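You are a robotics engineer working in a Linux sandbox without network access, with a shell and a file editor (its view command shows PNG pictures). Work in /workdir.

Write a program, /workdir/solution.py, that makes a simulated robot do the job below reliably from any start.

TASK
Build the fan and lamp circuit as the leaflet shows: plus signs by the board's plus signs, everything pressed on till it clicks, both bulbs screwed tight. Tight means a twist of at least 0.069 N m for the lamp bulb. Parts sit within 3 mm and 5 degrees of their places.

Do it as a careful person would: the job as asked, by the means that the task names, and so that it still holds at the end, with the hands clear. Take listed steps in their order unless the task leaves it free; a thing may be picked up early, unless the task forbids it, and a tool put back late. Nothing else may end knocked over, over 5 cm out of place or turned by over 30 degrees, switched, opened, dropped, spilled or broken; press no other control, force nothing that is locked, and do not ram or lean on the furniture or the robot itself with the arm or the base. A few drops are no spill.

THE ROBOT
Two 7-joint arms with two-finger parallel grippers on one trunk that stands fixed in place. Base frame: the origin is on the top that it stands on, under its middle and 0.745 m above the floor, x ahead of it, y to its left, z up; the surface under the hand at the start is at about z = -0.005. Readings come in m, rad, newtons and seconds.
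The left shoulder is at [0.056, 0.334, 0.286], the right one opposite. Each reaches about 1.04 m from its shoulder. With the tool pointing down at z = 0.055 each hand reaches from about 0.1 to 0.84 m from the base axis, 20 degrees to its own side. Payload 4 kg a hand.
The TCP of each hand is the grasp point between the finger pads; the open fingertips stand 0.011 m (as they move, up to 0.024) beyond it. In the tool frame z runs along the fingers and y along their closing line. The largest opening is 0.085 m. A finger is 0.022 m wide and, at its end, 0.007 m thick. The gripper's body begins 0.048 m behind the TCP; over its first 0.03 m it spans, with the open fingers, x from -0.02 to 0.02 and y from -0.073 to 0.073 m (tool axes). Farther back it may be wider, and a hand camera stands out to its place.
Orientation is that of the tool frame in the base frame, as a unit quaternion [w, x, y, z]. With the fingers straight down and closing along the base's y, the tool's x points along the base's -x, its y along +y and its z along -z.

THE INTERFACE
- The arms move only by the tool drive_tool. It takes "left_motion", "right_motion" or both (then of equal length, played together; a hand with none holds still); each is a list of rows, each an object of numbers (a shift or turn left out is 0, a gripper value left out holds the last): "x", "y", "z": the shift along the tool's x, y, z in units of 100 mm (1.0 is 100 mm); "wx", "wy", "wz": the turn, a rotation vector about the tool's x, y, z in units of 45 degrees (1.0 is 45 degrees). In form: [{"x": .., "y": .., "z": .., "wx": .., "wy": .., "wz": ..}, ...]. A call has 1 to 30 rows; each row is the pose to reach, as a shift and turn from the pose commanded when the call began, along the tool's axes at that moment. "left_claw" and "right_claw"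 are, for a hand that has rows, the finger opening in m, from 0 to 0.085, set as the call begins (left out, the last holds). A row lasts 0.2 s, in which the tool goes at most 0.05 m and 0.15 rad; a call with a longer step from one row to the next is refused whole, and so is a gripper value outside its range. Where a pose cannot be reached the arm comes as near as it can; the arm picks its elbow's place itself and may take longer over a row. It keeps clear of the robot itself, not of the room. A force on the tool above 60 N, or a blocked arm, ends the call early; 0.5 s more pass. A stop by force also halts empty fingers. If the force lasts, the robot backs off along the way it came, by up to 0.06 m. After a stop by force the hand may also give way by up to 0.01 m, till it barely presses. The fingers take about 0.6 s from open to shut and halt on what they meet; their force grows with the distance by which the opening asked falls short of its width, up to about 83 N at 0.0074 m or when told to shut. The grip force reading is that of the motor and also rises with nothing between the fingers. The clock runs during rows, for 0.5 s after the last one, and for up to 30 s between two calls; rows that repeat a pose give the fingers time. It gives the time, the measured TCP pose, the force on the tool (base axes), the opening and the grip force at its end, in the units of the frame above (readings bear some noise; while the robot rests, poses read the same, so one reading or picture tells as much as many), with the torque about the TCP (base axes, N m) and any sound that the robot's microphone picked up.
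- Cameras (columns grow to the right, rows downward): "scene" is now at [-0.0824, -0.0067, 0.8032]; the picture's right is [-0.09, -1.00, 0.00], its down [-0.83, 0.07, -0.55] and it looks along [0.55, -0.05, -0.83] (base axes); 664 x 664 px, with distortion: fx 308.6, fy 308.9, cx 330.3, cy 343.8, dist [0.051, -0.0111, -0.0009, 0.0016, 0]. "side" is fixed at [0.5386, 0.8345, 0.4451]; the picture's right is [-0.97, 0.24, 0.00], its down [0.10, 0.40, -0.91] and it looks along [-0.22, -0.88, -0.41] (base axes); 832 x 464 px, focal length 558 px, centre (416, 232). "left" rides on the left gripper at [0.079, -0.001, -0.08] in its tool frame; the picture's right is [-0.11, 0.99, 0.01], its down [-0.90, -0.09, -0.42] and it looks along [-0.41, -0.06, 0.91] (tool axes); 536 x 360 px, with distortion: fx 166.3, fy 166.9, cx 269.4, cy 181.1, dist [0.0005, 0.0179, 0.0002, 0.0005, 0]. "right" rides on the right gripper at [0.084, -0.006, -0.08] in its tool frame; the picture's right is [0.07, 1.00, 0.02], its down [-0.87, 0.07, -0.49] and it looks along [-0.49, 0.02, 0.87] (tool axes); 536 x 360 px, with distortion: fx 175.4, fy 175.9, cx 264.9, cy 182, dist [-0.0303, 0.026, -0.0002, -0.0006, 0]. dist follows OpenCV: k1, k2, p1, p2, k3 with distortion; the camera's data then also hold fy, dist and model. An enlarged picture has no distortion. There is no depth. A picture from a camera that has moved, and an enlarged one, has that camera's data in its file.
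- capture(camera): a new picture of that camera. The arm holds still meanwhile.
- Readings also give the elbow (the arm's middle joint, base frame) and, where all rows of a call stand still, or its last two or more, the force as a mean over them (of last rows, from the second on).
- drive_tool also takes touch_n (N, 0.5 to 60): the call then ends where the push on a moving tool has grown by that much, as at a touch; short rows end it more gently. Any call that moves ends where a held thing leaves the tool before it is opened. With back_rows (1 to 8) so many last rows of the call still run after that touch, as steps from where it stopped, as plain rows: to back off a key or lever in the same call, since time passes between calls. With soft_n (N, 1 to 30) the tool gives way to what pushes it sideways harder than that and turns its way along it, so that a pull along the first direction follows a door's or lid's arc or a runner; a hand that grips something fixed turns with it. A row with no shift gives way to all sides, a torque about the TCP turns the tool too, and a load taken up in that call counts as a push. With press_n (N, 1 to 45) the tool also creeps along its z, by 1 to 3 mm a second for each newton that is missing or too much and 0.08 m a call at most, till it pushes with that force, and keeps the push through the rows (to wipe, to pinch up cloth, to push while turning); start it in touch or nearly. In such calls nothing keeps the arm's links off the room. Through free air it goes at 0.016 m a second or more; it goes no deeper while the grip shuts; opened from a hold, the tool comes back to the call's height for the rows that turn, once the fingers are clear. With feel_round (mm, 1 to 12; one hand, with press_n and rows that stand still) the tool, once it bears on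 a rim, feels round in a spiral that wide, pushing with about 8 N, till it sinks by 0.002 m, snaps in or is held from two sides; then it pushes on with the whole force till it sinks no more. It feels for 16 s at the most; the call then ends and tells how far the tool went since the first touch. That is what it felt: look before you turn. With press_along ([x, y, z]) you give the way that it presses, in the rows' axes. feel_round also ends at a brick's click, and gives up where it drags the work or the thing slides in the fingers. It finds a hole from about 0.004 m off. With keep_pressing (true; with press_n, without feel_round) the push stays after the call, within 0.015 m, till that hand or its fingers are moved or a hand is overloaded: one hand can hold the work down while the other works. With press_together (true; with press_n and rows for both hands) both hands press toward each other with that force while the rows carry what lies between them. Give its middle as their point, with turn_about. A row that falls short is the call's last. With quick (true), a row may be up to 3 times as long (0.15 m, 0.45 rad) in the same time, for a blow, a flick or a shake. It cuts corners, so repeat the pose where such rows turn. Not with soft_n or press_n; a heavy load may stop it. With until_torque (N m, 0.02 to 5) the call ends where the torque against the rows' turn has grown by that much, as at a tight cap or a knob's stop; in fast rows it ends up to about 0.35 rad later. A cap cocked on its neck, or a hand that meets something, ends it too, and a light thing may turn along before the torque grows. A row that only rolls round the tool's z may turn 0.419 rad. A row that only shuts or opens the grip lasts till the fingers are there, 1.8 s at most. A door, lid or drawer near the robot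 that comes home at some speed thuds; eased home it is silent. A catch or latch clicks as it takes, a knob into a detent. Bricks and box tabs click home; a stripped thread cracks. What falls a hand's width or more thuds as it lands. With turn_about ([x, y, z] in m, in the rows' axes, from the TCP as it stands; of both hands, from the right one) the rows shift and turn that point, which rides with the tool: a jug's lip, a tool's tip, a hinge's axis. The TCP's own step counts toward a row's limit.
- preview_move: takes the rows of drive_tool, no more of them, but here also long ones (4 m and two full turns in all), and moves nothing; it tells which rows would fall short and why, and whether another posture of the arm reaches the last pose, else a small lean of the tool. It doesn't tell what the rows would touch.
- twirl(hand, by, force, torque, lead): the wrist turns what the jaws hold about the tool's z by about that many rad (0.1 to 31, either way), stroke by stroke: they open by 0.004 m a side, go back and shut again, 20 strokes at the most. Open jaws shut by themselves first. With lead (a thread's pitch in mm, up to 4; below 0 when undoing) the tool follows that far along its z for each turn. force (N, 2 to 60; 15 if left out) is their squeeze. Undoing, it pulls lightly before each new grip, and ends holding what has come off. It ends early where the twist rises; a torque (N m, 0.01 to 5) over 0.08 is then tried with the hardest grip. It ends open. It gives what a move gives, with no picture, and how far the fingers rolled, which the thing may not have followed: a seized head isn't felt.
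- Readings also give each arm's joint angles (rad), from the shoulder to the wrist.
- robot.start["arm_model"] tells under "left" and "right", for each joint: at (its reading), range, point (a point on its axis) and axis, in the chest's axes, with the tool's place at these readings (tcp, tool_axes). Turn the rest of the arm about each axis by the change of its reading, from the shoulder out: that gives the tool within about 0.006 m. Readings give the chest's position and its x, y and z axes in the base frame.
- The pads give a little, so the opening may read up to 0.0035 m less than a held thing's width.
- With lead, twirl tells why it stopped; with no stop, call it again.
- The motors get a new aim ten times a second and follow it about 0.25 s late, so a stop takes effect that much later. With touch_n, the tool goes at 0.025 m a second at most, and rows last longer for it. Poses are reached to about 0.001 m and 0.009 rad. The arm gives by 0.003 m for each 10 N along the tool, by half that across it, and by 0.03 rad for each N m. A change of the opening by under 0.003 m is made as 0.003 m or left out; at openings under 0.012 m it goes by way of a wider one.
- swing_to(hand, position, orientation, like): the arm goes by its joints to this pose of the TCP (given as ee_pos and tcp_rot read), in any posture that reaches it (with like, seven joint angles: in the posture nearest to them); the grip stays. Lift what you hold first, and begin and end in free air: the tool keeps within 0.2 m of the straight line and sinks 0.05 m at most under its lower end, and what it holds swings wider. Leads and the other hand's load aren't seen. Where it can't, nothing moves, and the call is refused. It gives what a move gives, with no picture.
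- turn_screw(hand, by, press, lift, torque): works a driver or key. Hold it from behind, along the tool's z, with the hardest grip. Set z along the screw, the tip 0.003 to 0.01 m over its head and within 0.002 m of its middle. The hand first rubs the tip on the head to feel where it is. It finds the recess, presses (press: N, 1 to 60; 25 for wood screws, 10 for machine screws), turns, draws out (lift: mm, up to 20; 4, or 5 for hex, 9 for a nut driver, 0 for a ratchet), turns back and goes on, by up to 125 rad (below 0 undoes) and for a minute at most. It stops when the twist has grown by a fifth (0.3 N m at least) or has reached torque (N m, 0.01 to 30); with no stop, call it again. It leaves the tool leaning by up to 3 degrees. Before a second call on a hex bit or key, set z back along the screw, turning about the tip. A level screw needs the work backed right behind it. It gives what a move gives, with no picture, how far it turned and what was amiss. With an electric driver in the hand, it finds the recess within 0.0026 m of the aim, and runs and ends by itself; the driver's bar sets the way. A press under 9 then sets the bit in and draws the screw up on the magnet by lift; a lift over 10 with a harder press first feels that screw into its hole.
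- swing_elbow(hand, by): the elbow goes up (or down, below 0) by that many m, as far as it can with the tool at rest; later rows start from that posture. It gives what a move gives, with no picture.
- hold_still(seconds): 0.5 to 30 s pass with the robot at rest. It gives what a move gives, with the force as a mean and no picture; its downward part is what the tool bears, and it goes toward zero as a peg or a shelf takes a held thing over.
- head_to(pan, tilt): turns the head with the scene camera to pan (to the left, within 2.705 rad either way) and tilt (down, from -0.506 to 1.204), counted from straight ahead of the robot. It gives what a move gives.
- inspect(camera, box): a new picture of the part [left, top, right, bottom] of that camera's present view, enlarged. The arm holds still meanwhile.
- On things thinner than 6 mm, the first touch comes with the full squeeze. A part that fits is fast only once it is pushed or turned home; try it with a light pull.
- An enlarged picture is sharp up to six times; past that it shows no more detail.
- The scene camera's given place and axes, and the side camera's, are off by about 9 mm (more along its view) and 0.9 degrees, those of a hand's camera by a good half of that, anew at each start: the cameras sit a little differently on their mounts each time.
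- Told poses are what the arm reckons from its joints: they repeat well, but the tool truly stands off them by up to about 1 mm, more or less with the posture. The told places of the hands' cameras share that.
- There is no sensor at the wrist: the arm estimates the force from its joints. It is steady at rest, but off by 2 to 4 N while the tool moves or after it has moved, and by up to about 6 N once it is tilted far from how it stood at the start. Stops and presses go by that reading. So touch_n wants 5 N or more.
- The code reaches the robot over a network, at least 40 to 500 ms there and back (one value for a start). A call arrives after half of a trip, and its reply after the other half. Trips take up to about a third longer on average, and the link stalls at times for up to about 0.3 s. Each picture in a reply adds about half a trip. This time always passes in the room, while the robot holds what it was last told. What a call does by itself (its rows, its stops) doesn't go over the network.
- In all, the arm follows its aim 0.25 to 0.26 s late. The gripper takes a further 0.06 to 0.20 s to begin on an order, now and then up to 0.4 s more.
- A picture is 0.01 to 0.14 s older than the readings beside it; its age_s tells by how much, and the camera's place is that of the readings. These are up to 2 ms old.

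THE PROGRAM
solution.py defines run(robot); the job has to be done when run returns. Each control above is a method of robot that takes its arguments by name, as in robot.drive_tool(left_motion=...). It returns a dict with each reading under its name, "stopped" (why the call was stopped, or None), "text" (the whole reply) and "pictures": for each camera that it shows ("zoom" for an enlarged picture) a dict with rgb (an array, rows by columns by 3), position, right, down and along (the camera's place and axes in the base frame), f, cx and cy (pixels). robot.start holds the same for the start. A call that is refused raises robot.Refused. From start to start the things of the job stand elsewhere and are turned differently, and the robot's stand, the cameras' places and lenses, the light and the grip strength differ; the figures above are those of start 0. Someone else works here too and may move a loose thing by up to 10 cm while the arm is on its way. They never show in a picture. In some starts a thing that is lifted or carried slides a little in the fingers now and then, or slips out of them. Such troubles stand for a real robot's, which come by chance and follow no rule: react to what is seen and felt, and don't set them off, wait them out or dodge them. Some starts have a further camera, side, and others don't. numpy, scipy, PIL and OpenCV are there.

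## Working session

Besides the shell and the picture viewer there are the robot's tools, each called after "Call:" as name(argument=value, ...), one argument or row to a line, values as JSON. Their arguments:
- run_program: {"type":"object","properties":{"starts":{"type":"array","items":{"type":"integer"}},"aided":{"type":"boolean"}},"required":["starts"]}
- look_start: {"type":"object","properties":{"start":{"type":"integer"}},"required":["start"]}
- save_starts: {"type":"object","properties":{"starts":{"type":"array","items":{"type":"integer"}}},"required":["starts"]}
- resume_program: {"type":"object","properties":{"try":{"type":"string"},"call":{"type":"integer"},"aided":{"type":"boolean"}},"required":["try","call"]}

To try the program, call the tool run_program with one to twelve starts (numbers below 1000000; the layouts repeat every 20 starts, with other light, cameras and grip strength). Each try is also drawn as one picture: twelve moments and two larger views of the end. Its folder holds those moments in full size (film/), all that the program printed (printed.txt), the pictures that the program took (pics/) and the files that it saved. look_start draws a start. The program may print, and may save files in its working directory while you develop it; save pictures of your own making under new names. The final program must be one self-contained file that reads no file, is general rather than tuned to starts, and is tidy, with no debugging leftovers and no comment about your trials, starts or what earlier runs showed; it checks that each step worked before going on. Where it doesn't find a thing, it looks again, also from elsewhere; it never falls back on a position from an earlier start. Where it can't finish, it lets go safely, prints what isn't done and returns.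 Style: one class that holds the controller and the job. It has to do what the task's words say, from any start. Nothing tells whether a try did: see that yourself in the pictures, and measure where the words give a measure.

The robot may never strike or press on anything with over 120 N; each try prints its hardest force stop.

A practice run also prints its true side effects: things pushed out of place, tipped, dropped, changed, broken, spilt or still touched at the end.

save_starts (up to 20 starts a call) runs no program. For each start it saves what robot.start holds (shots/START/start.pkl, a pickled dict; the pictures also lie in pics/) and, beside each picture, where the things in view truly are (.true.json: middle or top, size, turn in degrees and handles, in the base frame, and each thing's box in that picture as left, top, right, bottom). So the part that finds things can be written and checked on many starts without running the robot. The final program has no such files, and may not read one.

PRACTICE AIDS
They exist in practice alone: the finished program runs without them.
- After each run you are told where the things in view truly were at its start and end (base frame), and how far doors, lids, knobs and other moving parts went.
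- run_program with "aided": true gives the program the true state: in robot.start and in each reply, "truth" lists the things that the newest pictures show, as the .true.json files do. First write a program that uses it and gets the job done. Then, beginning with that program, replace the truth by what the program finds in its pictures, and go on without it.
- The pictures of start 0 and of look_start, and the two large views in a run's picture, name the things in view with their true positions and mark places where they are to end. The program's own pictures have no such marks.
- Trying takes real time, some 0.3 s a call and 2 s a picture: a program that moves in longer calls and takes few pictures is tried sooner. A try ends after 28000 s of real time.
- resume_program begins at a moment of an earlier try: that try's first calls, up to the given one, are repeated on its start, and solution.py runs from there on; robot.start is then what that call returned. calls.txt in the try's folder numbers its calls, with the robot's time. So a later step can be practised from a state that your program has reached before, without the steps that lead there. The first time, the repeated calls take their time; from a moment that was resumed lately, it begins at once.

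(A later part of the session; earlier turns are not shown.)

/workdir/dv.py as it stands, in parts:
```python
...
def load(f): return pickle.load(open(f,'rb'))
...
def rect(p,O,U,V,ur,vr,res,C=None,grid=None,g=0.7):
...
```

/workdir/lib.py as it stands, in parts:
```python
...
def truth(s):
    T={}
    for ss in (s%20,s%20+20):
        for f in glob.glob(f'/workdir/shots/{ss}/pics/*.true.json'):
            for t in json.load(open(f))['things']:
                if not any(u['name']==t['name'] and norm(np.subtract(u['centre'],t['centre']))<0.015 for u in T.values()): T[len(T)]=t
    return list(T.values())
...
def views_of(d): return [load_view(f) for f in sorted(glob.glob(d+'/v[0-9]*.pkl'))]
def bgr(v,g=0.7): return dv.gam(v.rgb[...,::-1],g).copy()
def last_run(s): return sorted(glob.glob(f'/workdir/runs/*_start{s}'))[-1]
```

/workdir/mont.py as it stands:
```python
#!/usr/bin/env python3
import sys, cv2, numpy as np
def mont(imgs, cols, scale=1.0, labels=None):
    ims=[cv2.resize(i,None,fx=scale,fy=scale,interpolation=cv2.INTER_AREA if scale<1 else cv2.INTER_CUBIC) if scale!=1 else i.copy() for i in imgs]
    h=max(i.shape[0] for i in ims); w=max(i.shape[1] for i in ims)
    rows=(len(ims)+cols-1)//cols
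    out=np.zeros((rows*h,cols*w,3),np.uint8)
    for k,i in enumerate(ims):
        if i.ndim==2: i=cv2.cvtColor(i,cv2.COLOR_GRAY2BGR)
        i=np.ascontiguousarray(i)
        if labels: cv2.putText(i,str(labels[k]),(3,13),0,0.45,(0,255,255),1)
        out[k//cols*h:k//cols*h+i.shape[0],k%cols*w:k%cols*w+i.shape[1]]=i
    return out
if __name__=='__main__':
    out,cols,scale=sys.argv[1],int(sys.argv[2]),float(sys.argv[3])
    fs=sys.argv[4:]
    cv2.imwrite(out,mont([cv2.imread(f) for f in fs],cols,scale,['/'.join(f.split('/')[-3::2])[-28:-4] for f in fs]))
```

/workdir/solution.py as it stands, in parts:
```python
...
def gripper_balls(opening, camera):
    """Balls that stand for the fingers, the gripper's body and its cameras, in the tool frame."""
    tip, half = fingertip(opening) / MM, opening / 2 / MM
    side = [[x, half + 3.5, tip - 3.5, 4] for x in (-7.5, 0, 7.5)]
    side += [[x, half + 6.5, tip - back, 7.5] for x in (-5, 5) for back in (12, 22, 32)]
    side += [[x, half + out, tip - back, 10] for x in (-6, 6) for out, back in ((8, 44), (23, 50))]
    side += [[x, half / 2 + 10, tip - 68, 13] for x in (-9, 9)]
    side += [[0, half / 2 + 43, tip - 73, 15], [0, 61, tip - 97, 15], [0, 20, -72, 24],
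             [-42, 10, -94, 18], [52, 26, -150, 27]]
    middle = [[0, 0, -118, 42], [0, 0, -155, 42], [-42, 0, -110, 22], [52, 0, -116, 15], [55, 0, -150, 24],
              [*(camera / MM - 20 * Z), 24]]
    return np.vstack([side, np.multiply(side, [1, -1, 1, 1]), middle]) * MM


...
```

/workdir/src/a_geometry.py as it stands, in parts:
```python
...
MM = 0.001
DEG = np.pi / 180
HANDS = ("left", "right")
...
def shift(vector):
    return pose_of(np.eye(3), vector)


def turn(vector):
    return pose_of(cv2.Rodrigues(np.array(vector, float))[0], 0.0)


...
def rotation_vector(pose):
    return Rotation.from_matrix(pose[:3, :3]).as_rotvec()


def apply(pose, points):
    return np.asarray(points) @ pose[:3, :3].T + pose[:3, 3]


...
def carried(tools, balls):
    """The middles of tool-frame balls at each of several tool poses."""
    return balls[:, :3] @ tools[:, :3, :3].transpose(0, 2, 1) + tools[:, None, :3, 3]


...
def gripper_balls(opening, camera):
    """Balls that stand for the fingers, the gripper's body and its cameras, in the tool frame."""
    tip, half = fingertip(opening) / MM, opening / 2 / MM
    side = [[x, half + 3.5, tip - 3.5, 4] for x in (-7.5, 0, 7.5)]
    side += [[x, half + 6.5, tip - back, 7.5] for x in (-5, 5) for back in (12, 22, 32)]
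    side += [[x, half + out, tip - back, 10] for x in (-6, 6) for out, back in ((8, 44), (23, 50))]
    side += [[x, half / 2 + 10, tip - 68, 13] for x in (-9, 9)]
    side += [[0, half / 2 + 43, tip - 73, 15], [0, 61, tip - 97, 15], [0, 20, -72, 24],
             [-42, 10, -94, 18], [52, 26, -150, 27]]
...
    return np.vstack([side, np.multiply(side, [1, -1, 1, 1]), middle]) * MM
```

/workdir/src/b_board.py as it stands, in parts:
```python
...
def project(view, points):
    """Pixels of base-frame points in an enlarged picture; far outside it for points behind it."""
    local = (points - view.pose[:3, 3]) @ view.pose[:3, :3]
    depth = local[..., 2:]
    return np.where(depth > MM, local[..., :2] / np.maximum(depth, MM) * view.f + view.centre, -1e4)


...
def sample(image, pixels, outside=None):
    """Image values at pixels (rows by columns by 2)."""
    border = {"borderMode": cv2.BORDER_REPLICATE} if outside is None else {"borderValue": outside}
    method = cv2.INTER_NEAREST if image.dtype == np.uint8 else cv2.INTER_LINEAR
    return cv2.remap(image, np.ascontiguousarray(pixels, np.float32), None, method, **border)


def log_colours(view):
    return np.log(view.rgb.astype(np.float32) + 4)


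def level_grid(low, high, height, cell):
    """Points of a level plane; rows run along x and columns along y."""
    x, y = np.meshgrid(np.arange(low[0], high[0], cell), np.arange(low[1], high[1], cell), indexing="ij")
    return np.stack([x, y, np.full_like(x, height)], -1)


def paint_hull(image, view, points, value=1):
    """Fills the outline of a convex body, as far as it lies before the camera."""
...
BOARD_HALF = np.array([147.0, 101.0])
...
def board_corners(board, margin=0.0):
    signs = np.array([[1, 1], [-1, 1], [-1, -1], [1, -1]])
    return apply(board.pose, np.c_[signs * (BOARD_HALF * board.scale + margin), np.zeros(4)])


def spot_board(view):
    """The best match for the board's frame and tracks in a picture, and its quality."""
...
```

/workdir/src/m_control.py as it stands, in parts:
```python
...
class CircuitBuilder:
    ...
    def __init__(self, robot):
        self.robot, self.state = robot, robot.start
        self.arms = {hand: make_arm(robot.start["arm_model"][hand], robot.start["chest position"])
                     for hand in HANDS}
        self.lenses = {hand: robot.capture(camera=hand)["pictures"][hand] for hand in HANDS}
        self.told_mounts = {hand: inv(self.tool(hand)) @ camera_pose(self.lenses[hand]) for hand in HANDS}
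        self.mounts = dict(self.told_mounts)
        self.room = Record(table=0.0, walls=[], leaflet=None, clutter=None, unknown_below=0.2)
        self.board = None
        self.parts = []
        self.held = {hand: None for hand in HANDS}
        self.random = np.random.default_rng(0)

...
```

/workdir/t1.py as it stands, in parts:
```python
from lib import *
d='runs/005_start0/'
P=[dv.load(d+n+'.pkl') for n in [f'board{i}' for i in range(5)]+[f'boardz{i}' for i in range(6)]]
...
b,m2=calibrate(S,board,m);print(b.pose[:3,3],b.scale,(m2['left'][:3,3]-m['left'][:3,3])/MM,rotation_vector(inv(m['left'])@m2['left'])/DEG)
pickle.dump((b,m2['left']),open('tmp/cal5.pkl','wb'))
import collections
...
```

View /workdir/tmp/a.png

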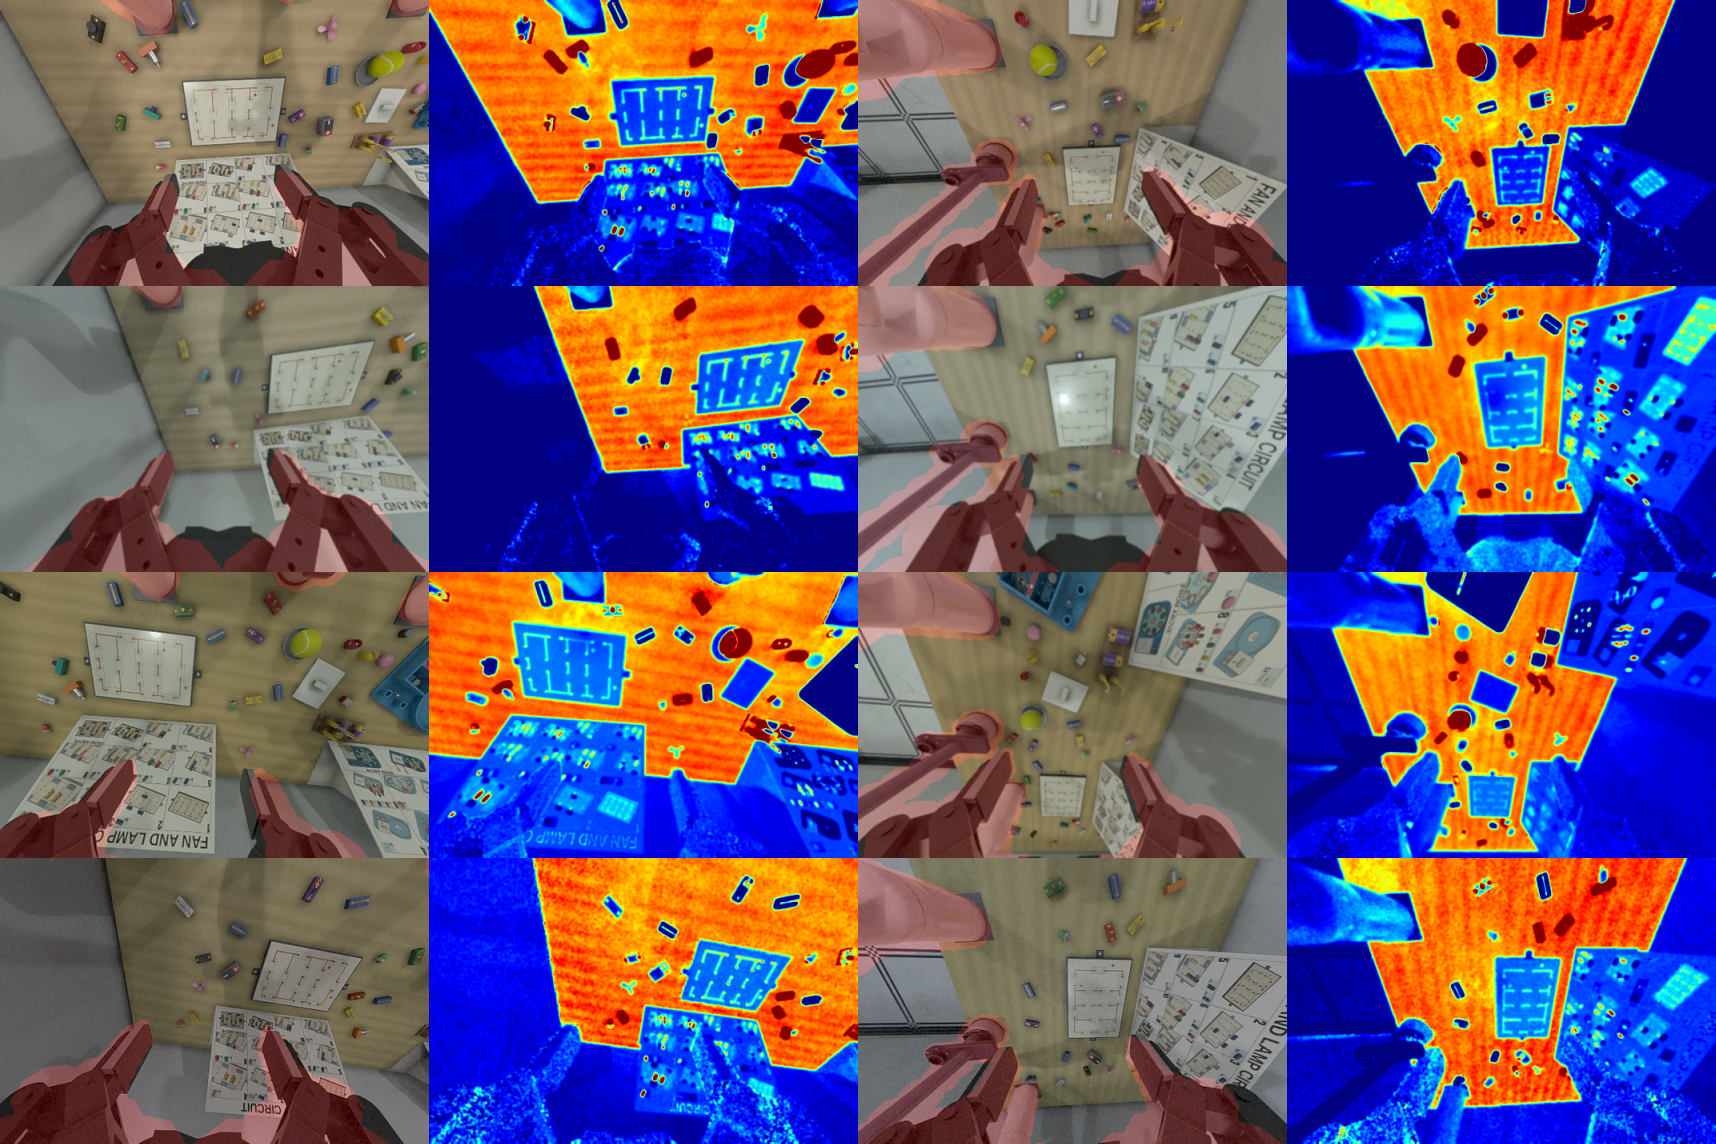

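```bash
cd /workdir; cat > src/c_room.py <<'EOF'


# ---------------------------------------------------------------- the room

CHROMA = np.array([[0.707, -0.707, 0.0], [0.408, 0.408, -0.816]], np.float32).T  # reddish, yellowish
LEAFLET_WIDTH, LEAFLET_HEIGHT, LEAFLET_DEPTH, LEAFLET_SLOPE = 0.405, 0.26, 0.19, 55 * DEG
BASE_PLATE = 0.058  # half the side of the plate under each arm
MAP_LOW, MAP_HIGH, MAP_CELL = np.array([-0.2, -1.1]), np.array([0.95, 1.1]), 5 * MM
MAP_LEVELS = 40


def seen_colours(view, points):
    pixels = project(view, points)[None]
    return sample(log_colours(view), pixels)[sample(view.hidden, pixels, 1) == 0]


def read_palette(views, board):
    """The log colours of the board's face and of the wooden top, as one camera shows them."""
    points = level_grid((-0.3, -0.22), (0.3, 0.1), 0, 6 * MM).reshape(-1, 3)
    beyond = (np.abs(points[:, :2]) - BOARD_HALF * board.scale).max(1)
    face, wood = (np.median(np.vstack([seen_colours(view, apply(board.pose, points[chosen])) for view in views]), 0)
                  for chosen in (beyond < -0.02, beyond > 0.02))
    return Record(face=face, wood=wood)


def warmth(view):
    """For each pixel 1 where it is as warm in colour as the wood, -1 where it is grey, 0 if hidden."""
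    axis = CHROMA @ ((view.palette.wood - view.palette.face) @ CHROMA)
    share = (cv2.GaussianBlur(log_colours(view), (0, 0), 1) - view.palette.face) @ (axis / (axis @ axis))
    return (np.clip(3 * (share - 0.45), -1, 1) * (view.hidden == 0)).astype(np.float32)


def find_walls(views, board, table):
    """The far and side edges of the wooden top, each as an outward normal and an offset."""
    cell = 0.01
    grid = level_grid((0.05, -1.3), (1.1, 1.3), table, cell)
    votes = np.array([sample(warmth(view), project(view, grid), 0) for view in views])
    wood = cv2.morphologyEx((votes.max(0) > 0.6).astype(np.uint8), cv2.MORPH_OPEN, np.ones((3, 3))) > 0
    grey = ~wood & (votes.min(0) < -0.6)

    def edge(angle):
        normal = np.array([np.cos(angle), np.sin(angle), 0])
        bins = board.pose[:3, 3] @ normal + np.arange(0.22, 1.3, cell)
        inner, outer = (np.convolve(np.histogram(grid[mask] @ normal, bins)[0], np.ones(4), "valid")
                        for mask in (wood, grey))
        length = np.minimum(inner[:-4] - 3 * inner[4:], outer[4:]) * cell / 4
        return length.max(), normal, bins[length.argmax() + 4] - cell / 2

    options = [[edge(angle + side * np.pi / 2) for side in (-1, 0, 1)] for angle in np.arange(-30, 30.5, 1) * DEG]
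    best = max(options, key=lambda edges: sum(map(first, edges)))
    return [(normal, offset) for length, normal, offset in best if length > 0.15]


def leaflet_corners(pose):
    """The wedge that the leaflet and its stand fill; the pose is that of the middle of its foot."""
    section = ((0, 0), (LEAFLET_DEPTH, 0), (LEAFLET_DEPTH, LEAFLET_HEIGHT))
    return apply(pose, [[side * LEAFLET_WIDTH / 2, y, z] for side in (-1, 1) for y, z in section])


def find_leaflet(views, board, table):
    """The pose at which the foot and the lower sides of the leaflet part paper from wood."""
    up = np.array([0, np.cos(LEAFLET_SLOPE), np.sin(LEAFLET_SLOPE)])
    edges = [(x * LEAFLET_WIDTH * X, -up) for x in np.linspace(-0.48, 0.48, 15)]
    edges += [(side * LEAFLET_WIDTH / 2 * X + rise * up, side * X) for side in (-1, 1)
              for rise in np.linspace(0.015, 0.09, 6)]
    points, outward = np.array(edges).transpose(1, 0, 2)
    images = [warmth(view) for view in views]
    for view, image in zip(views, images):
        paint_hull(image, view, board_corners(board, 8 * MM), 0)
    pose = shift((table - board.pose[2, 3]) * Z) @ board.pose @ shift(0.2 * Y)
    for step, count, band in ((0.014, 10, 0.014), (0.004, 5, 0.006)):
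        steps = np.arange(-count, count + 1) * step
        poses = np.array([pose @ shift([x, y, 0]) @ turn(3 * angle * Z) for x, y, angle in product(steps, repeat=3)])
        score = sum(side * sample(image, project(view, carried(poses, points + side * band * outward)), 0).sum(1)
                    for view, image in zip(views, images) for side in (-1, 1))
        pose = poses[score.argmax()]
    return pose


def leaflet_gap(pose, points):
    local = (points - pose[:3, 3]) @ pose[:3, :3]
    section = np.max([local[..., 2] * np.cos(LEAFLET_SLOPE) - local[..., 1] * np.sin(LEAFLET_SLOPE),
                      local[..., 1] - LEAFLET_DEPTH, local[..., 2] - LEAFLET_HEIGHT], 0)
    aside = np.abs(local[..., 0]) - LEAFLET_WIDTH / 2
    return np.where((section > 0) & (aside > 0), np.hypot(section, aside), np.maximum(section, aside))


def room_gap(room, points):
    """Distance from the walls, the leaflet and the things that don't belong to the kit."""
    if room.leaflet is None:
        return points[..., 2] - room.table - LEAFLET_HEIGHT
    gap = leaflet_gap(room.leaflet, points)
    for normal, offset in room.walls:
        gap = np.minimum(gap, offset - points @ normal)
    if room.clutter is not None:
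        cells = np.round((points - np.r_[MAP_LOW, room.table]) / MAP_CELL).astype(int)
        inside = np.clip(cells, 0, np.array(room.clutter.shape) - 1)
        above = (cells - inside)[..., 2] * MAP_CELL
        gap = np.minimum(gap, room.clutter[inside[..., 0], inside[..., 1], inside[..., 2]] + np.maximum(above, 0) / 2)
    return gap
EOF
python3 - <<'EOF'
s=open('src/a_geometry.py').read()
s=s.replace("""    middle = [[0, 0, -118, 42], [0, 0, -155, 42], [-42, 0, -110, 22], [52, 0, -116, 15], [55, 0, -150, 24],
              [*(camera / MM - 20 * Z), 24]]""","""    middle = [[0, 0, -65, 24], [0, 0, -118, 42], [0, 0, -155, 42], [-42, 0, -110, 22], [52, 0, -116, 15],
              [55, 0, -150, 24], [*(camera / MM - 20 * Z), 24]]""")
open('src/a_geometry.py','w').write(s)
from lib import *
ims=[]
for s in (41,15,17,43):
    A=views_of(last_run(s));V=A[:6]
    q,b=max([spot_board(v) for v in V[2:4]],key=first)
    for h in HANDS:
        p=read_palette([v for v in V if v.hand==h],b)
        for v in A:
            if v.hand==h:v.palette=p
    tz=truth(s)[0]['foot_top_z'][0]
    t=time.time();W=find_walls(V,b,tz);t1=time.time();L=find_leaflet(V,b,tz);print(s,[(n[:2].round(2),round(o,3)) for n,o in W],L[:3,3],(inv(b.pose)@L)[:2,3],rotation_vector(inv(b.pose)@L)[2]/DEG,t1-t,time.time()-t1)
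    for v in (A[3],A[4],A[8]):
        im=bgr(v);c=project(v,leaflet_corners(L)).astype(np.int32)
        cv2.polylines(im,[c[[0,1,2,0,3,4,5,3,5,2]]],False,(0,0,255))
        for n,o in W:
            for p in project(v,n*o+tz*Z+np.cross(n,Z)*np.linspace(-1,1,60)[:,None]):cv2.circle(im,tuple(p.astype(int)),1,(0,255,255),-1)
        ims.append(im)
cv2.imwrite('tmp/a.png',mont(ims,3,0.9))
EOF
```

```text
41 [(array([-0.03, -1.  ]), np.float64(0.681)), (array([ 1.  , -0.03]), np.float64(0.704))] [ 0.5005 -0.1708 -0.005 ] [0.024 0.168] 0.6875493541569883 0.11202883720397949 0.3391399383544922
15 [(array([ 0.09, -1.  ]), np.float64(0.486)), (array([1.  , 0.09]), np.float64(0.691))] [ 0.4744  0.129  -0.008 ] [-0.0082  0.1477] 1.7188733853924685 0.11397933959960938 0.350780725479126
17 [(array([-0.03, -1.  ]), np.float64(0.91)), (array([ 1.  , -0.03]), np.float64(0.658))] [ 0.4425 -0.3498 -0.004 ] [-0.028  0.162] 1.3750987083139758 0.10930490493774414 0.36736440658569336
43 [(array([-0.1 , -0.99]), np.float64(0.439)), (array([ 0.99, -0.1 ]), np.float64(0.743))] [ 0.512   0.0011 -0.001 ] [0.074 0.14 ] 0.0 0.10879659652709961 0.3388998508453369
```

View /workdir/tmp/a.png

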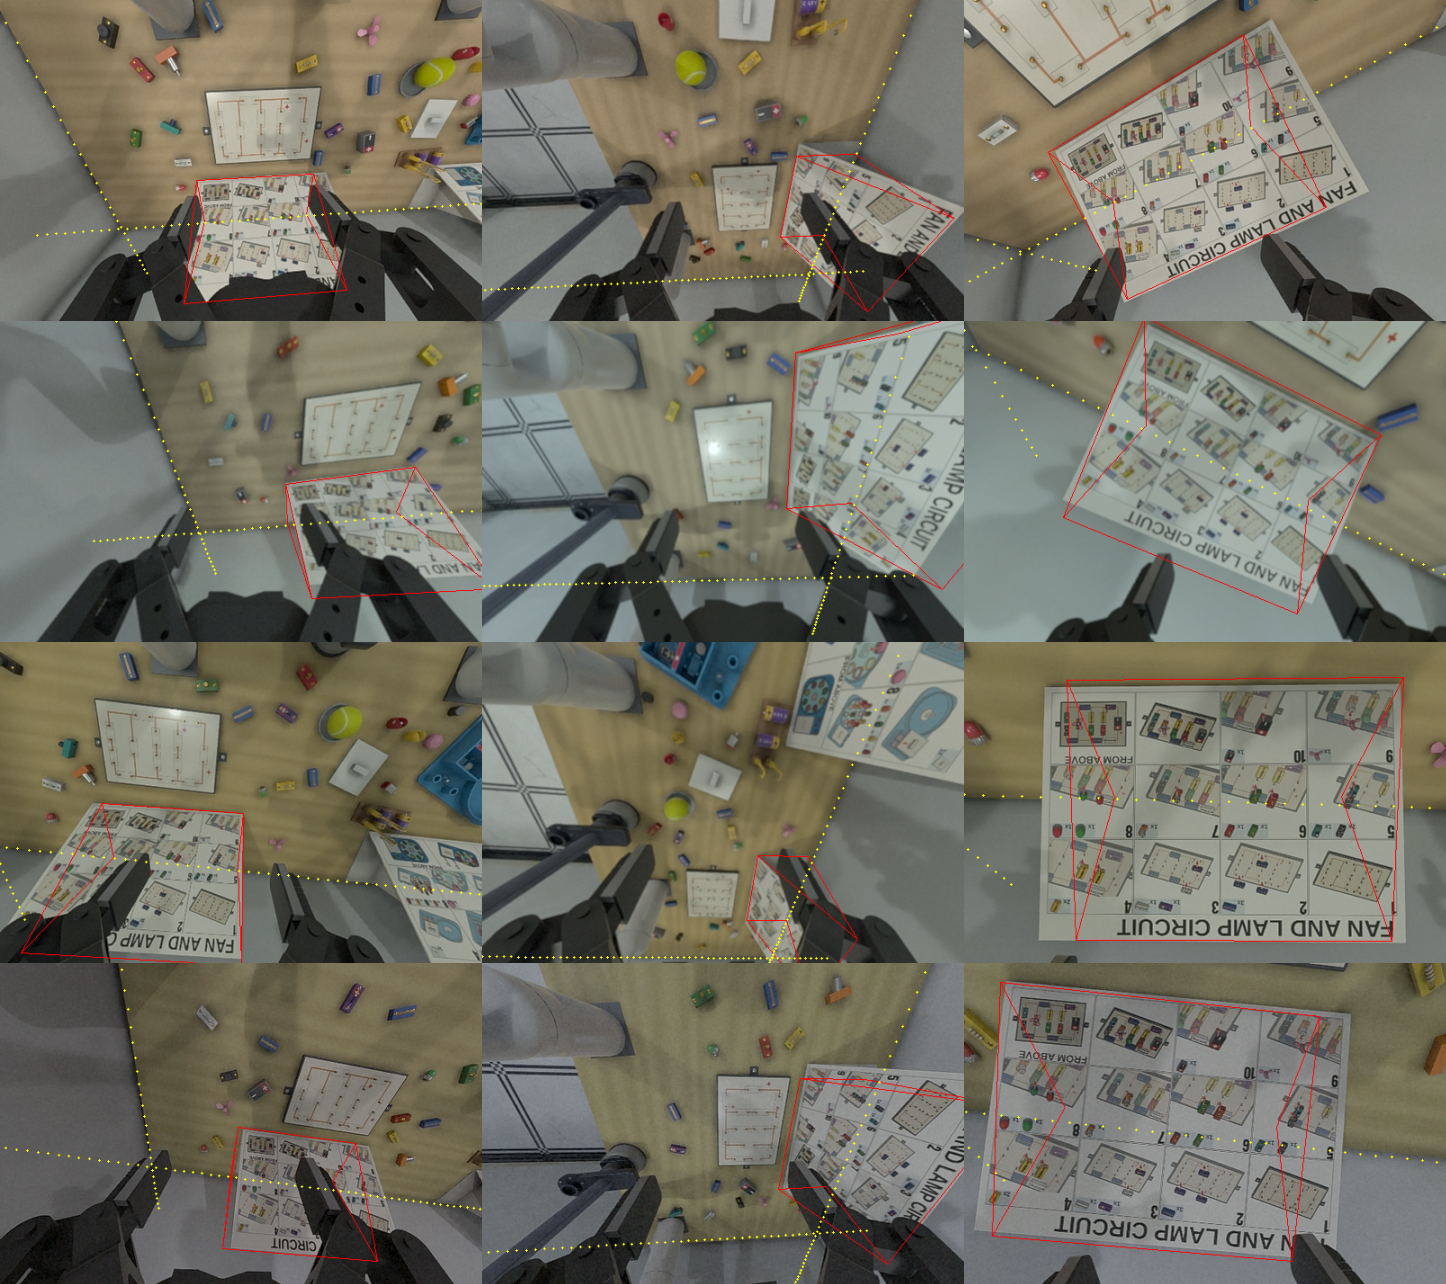

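```bash
cd /workdir; python3 - <<'EOF'
s=open('src/c_room.py').read()
a=s.index('def leaflet_corners');e=s.index('    for normal, offset in room.walls:')
s=s[:a]+'''def leaflet_corners(leaflet):
    """The wedge that the leaflet and its stand fill; its pose is that of the middle of its foot."""
    section = ((0, 0), (LEAFLET_DEPTH, 0), (LEAFLET_HEIGHT / np.tan(LEAFLET_SLOPE), LEAFLET_HEIGHT))
    return apply(leaflet.pose, leaflet.width * np.array([[x, y, z] for x in (-0.5, 0.5) for y, z in section]))


def find_leaflet(views, board, table):
    """The pose and width at which the foot and the lower sides of the leaflet part paper from wood."""
    up = np.array([0, np.cos(LEAFLET_SLOPE), np.sin(LEAFLET_SLOPE)])
    edges = [(x * X, -up) for x in np.linspace(-0.48, 0.48, 15)]
    edges += [(x * X + rise * up, 2 * x * X) for x in (-0.5, 0.5) for rise in np.linspace(0.03, 0.2, 6)]
    points, outward = np.array(edges).transpose(1, 0, 2)
    images = [warmth(view) for view in views]
    for view, image in zip(views, images):
        paint_hull(image, view, board_corners(board, 8 * MM), 0)
    pose, width = shift((table - board.pose[2, 3]) * Z) @ board.pose @ shift(0.2 * Y), 435 * board.scale
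    for step, count, band in ((0.014, 10, 0.018), (0.005, 5, 0.008), (0.002, 4, 0.004)):
        steps = np.arange(-count, count + 1) * step
        poses = np.array([pose @ shift([x, y, 0]) @ turn(3 * angle * Z) for x, y, angle in product(steps, repeat=3)])
        widths = width + 2 * steps[np.abs(steps) < 0.026]
        score = np.array([sum(
            side * sample(image, project(view, carried(poses, points * width + side * band * outward)), 0).sum(1)
            for view, image in zip(views, images) for side in (-1, 1)) for width in widths])
        pose, width = poses[score.max(0).argmax()], widths[score.max(1).argmax()]
    return Record(pose=pose, width=width)


def leaflet_gap(leaflet, points):
    local = (points - leaflet.pose[:3, 3]) @ leaflet.pose[:3, :3] / leaflet.width
    section = np.max([local[..., 2] * np.cos(LEAFLET_SLOPE) - local[..., 1] * np.sin(LEAFLET_SLOPE),
                      local[..., 1] - LEAFLET_DEPTH, local[..., 2] - LEAFLET_HEIGHT], 0)
    aside = np.abs(local[..., 0]) - 0.5
    return leaflet.width * np.where((section > 0) & (aside > 0), np.hypot(section, aside), np.maximum(section, aside))


def room_gap(room, points):
    """Distance from the walls, the leaflet and the things that don't belong to the kit."""
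    if room.leaflet is None:
        return points[..., 2] - room.table - TALL_THINGS
    gap = leaflet_gap(room.leaflet, points)
'''+s[e:]
s=s.replace("LEAFLET_WIDTH, LEAFLET_HEIGHT, LEAFLET_DEPTH, LEAFLET_SLOPE = 0.405, 0.26, 0.19, 55 * DEG","LEAFLET_HEIGHT, LEAFLET_DEPTH, LEAFLET_SLOPE = 0.635, 0.46, 60 * DEG  # lengths in its widths\nTALL_THINGS = 0.3  # nothing on the table is higher than this")
s=s.replace('''    if room.clutter is not None:
        cells = np.round((points - np.r_[MAP_LOW, room.table]) / MAP_CELL).astype(int)
        inside = np.clip(cells, 0, np.array(room.clutter.shape) - 1)
        above = (cells - inside)[..., 2] * MAP_CELL
        gap = np.minimum(gap, room.clutter[inside[..., 0], inside[..., 1], inside[..., 2]] + np.maximum(above, 0) / 2)
    return gap
''','''    if room.clutter is None:
        return np.minimum(gap, points[..., 2] - room.table - TALL_THINGS / 2)
    cells = np.round((points - np.r_[MAP_LOW, room.table]) / MAP_CELL).astype(int)
    inside = np.clip(cells, 0, np.array(room.clutter.shape) - 1)
    above = np.maximum(cells - inside, 0)[..., 2] * MAP_CELL
    return np.minimum(gap, np.hypot(room.clutter[inside[..., 0], inside[..., 1], inside[..., 2]], above))
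''')
open('src/c_room.py','w').write(s)
s=open('src/m_control.py').read()
s=s.replace(", unknown_below=0.2","")
open('src/m_control.py','w').write(s)
from lib import *
d='runs/005_start0/';T=dv.load(d+'board0.pkl');tr=json.load(open('shots/0/pics/000_scene.true.json'))['things']
b,m=dv.load('tmp/cal5.pkl');sc=0.937
ims=[]
for i,z in ((0,15),(4,15),(9,15),(7,11),(11,11),(13,10),(14,6),(15,30)):
    p=dv.load(d+f'top{i:02d}.pkl');t=tr[i];C=p['tcp']@m if p['hand']=='left' else None
    R=dv.rz(t['yaw']*DEG);c=np.r_[t['centre'][:2],-0.005+z*sc*MM]
    ims.append(dv.rect(p,c,R[:,0]*sc,-R[:,1]*sc,(-.036,.036),(-.036,.036),0.00016,C,grid=0.005))
cv2.imwrite('tmp/a.png',mont(ims,4))
EOF
```

```text
(no output)
```

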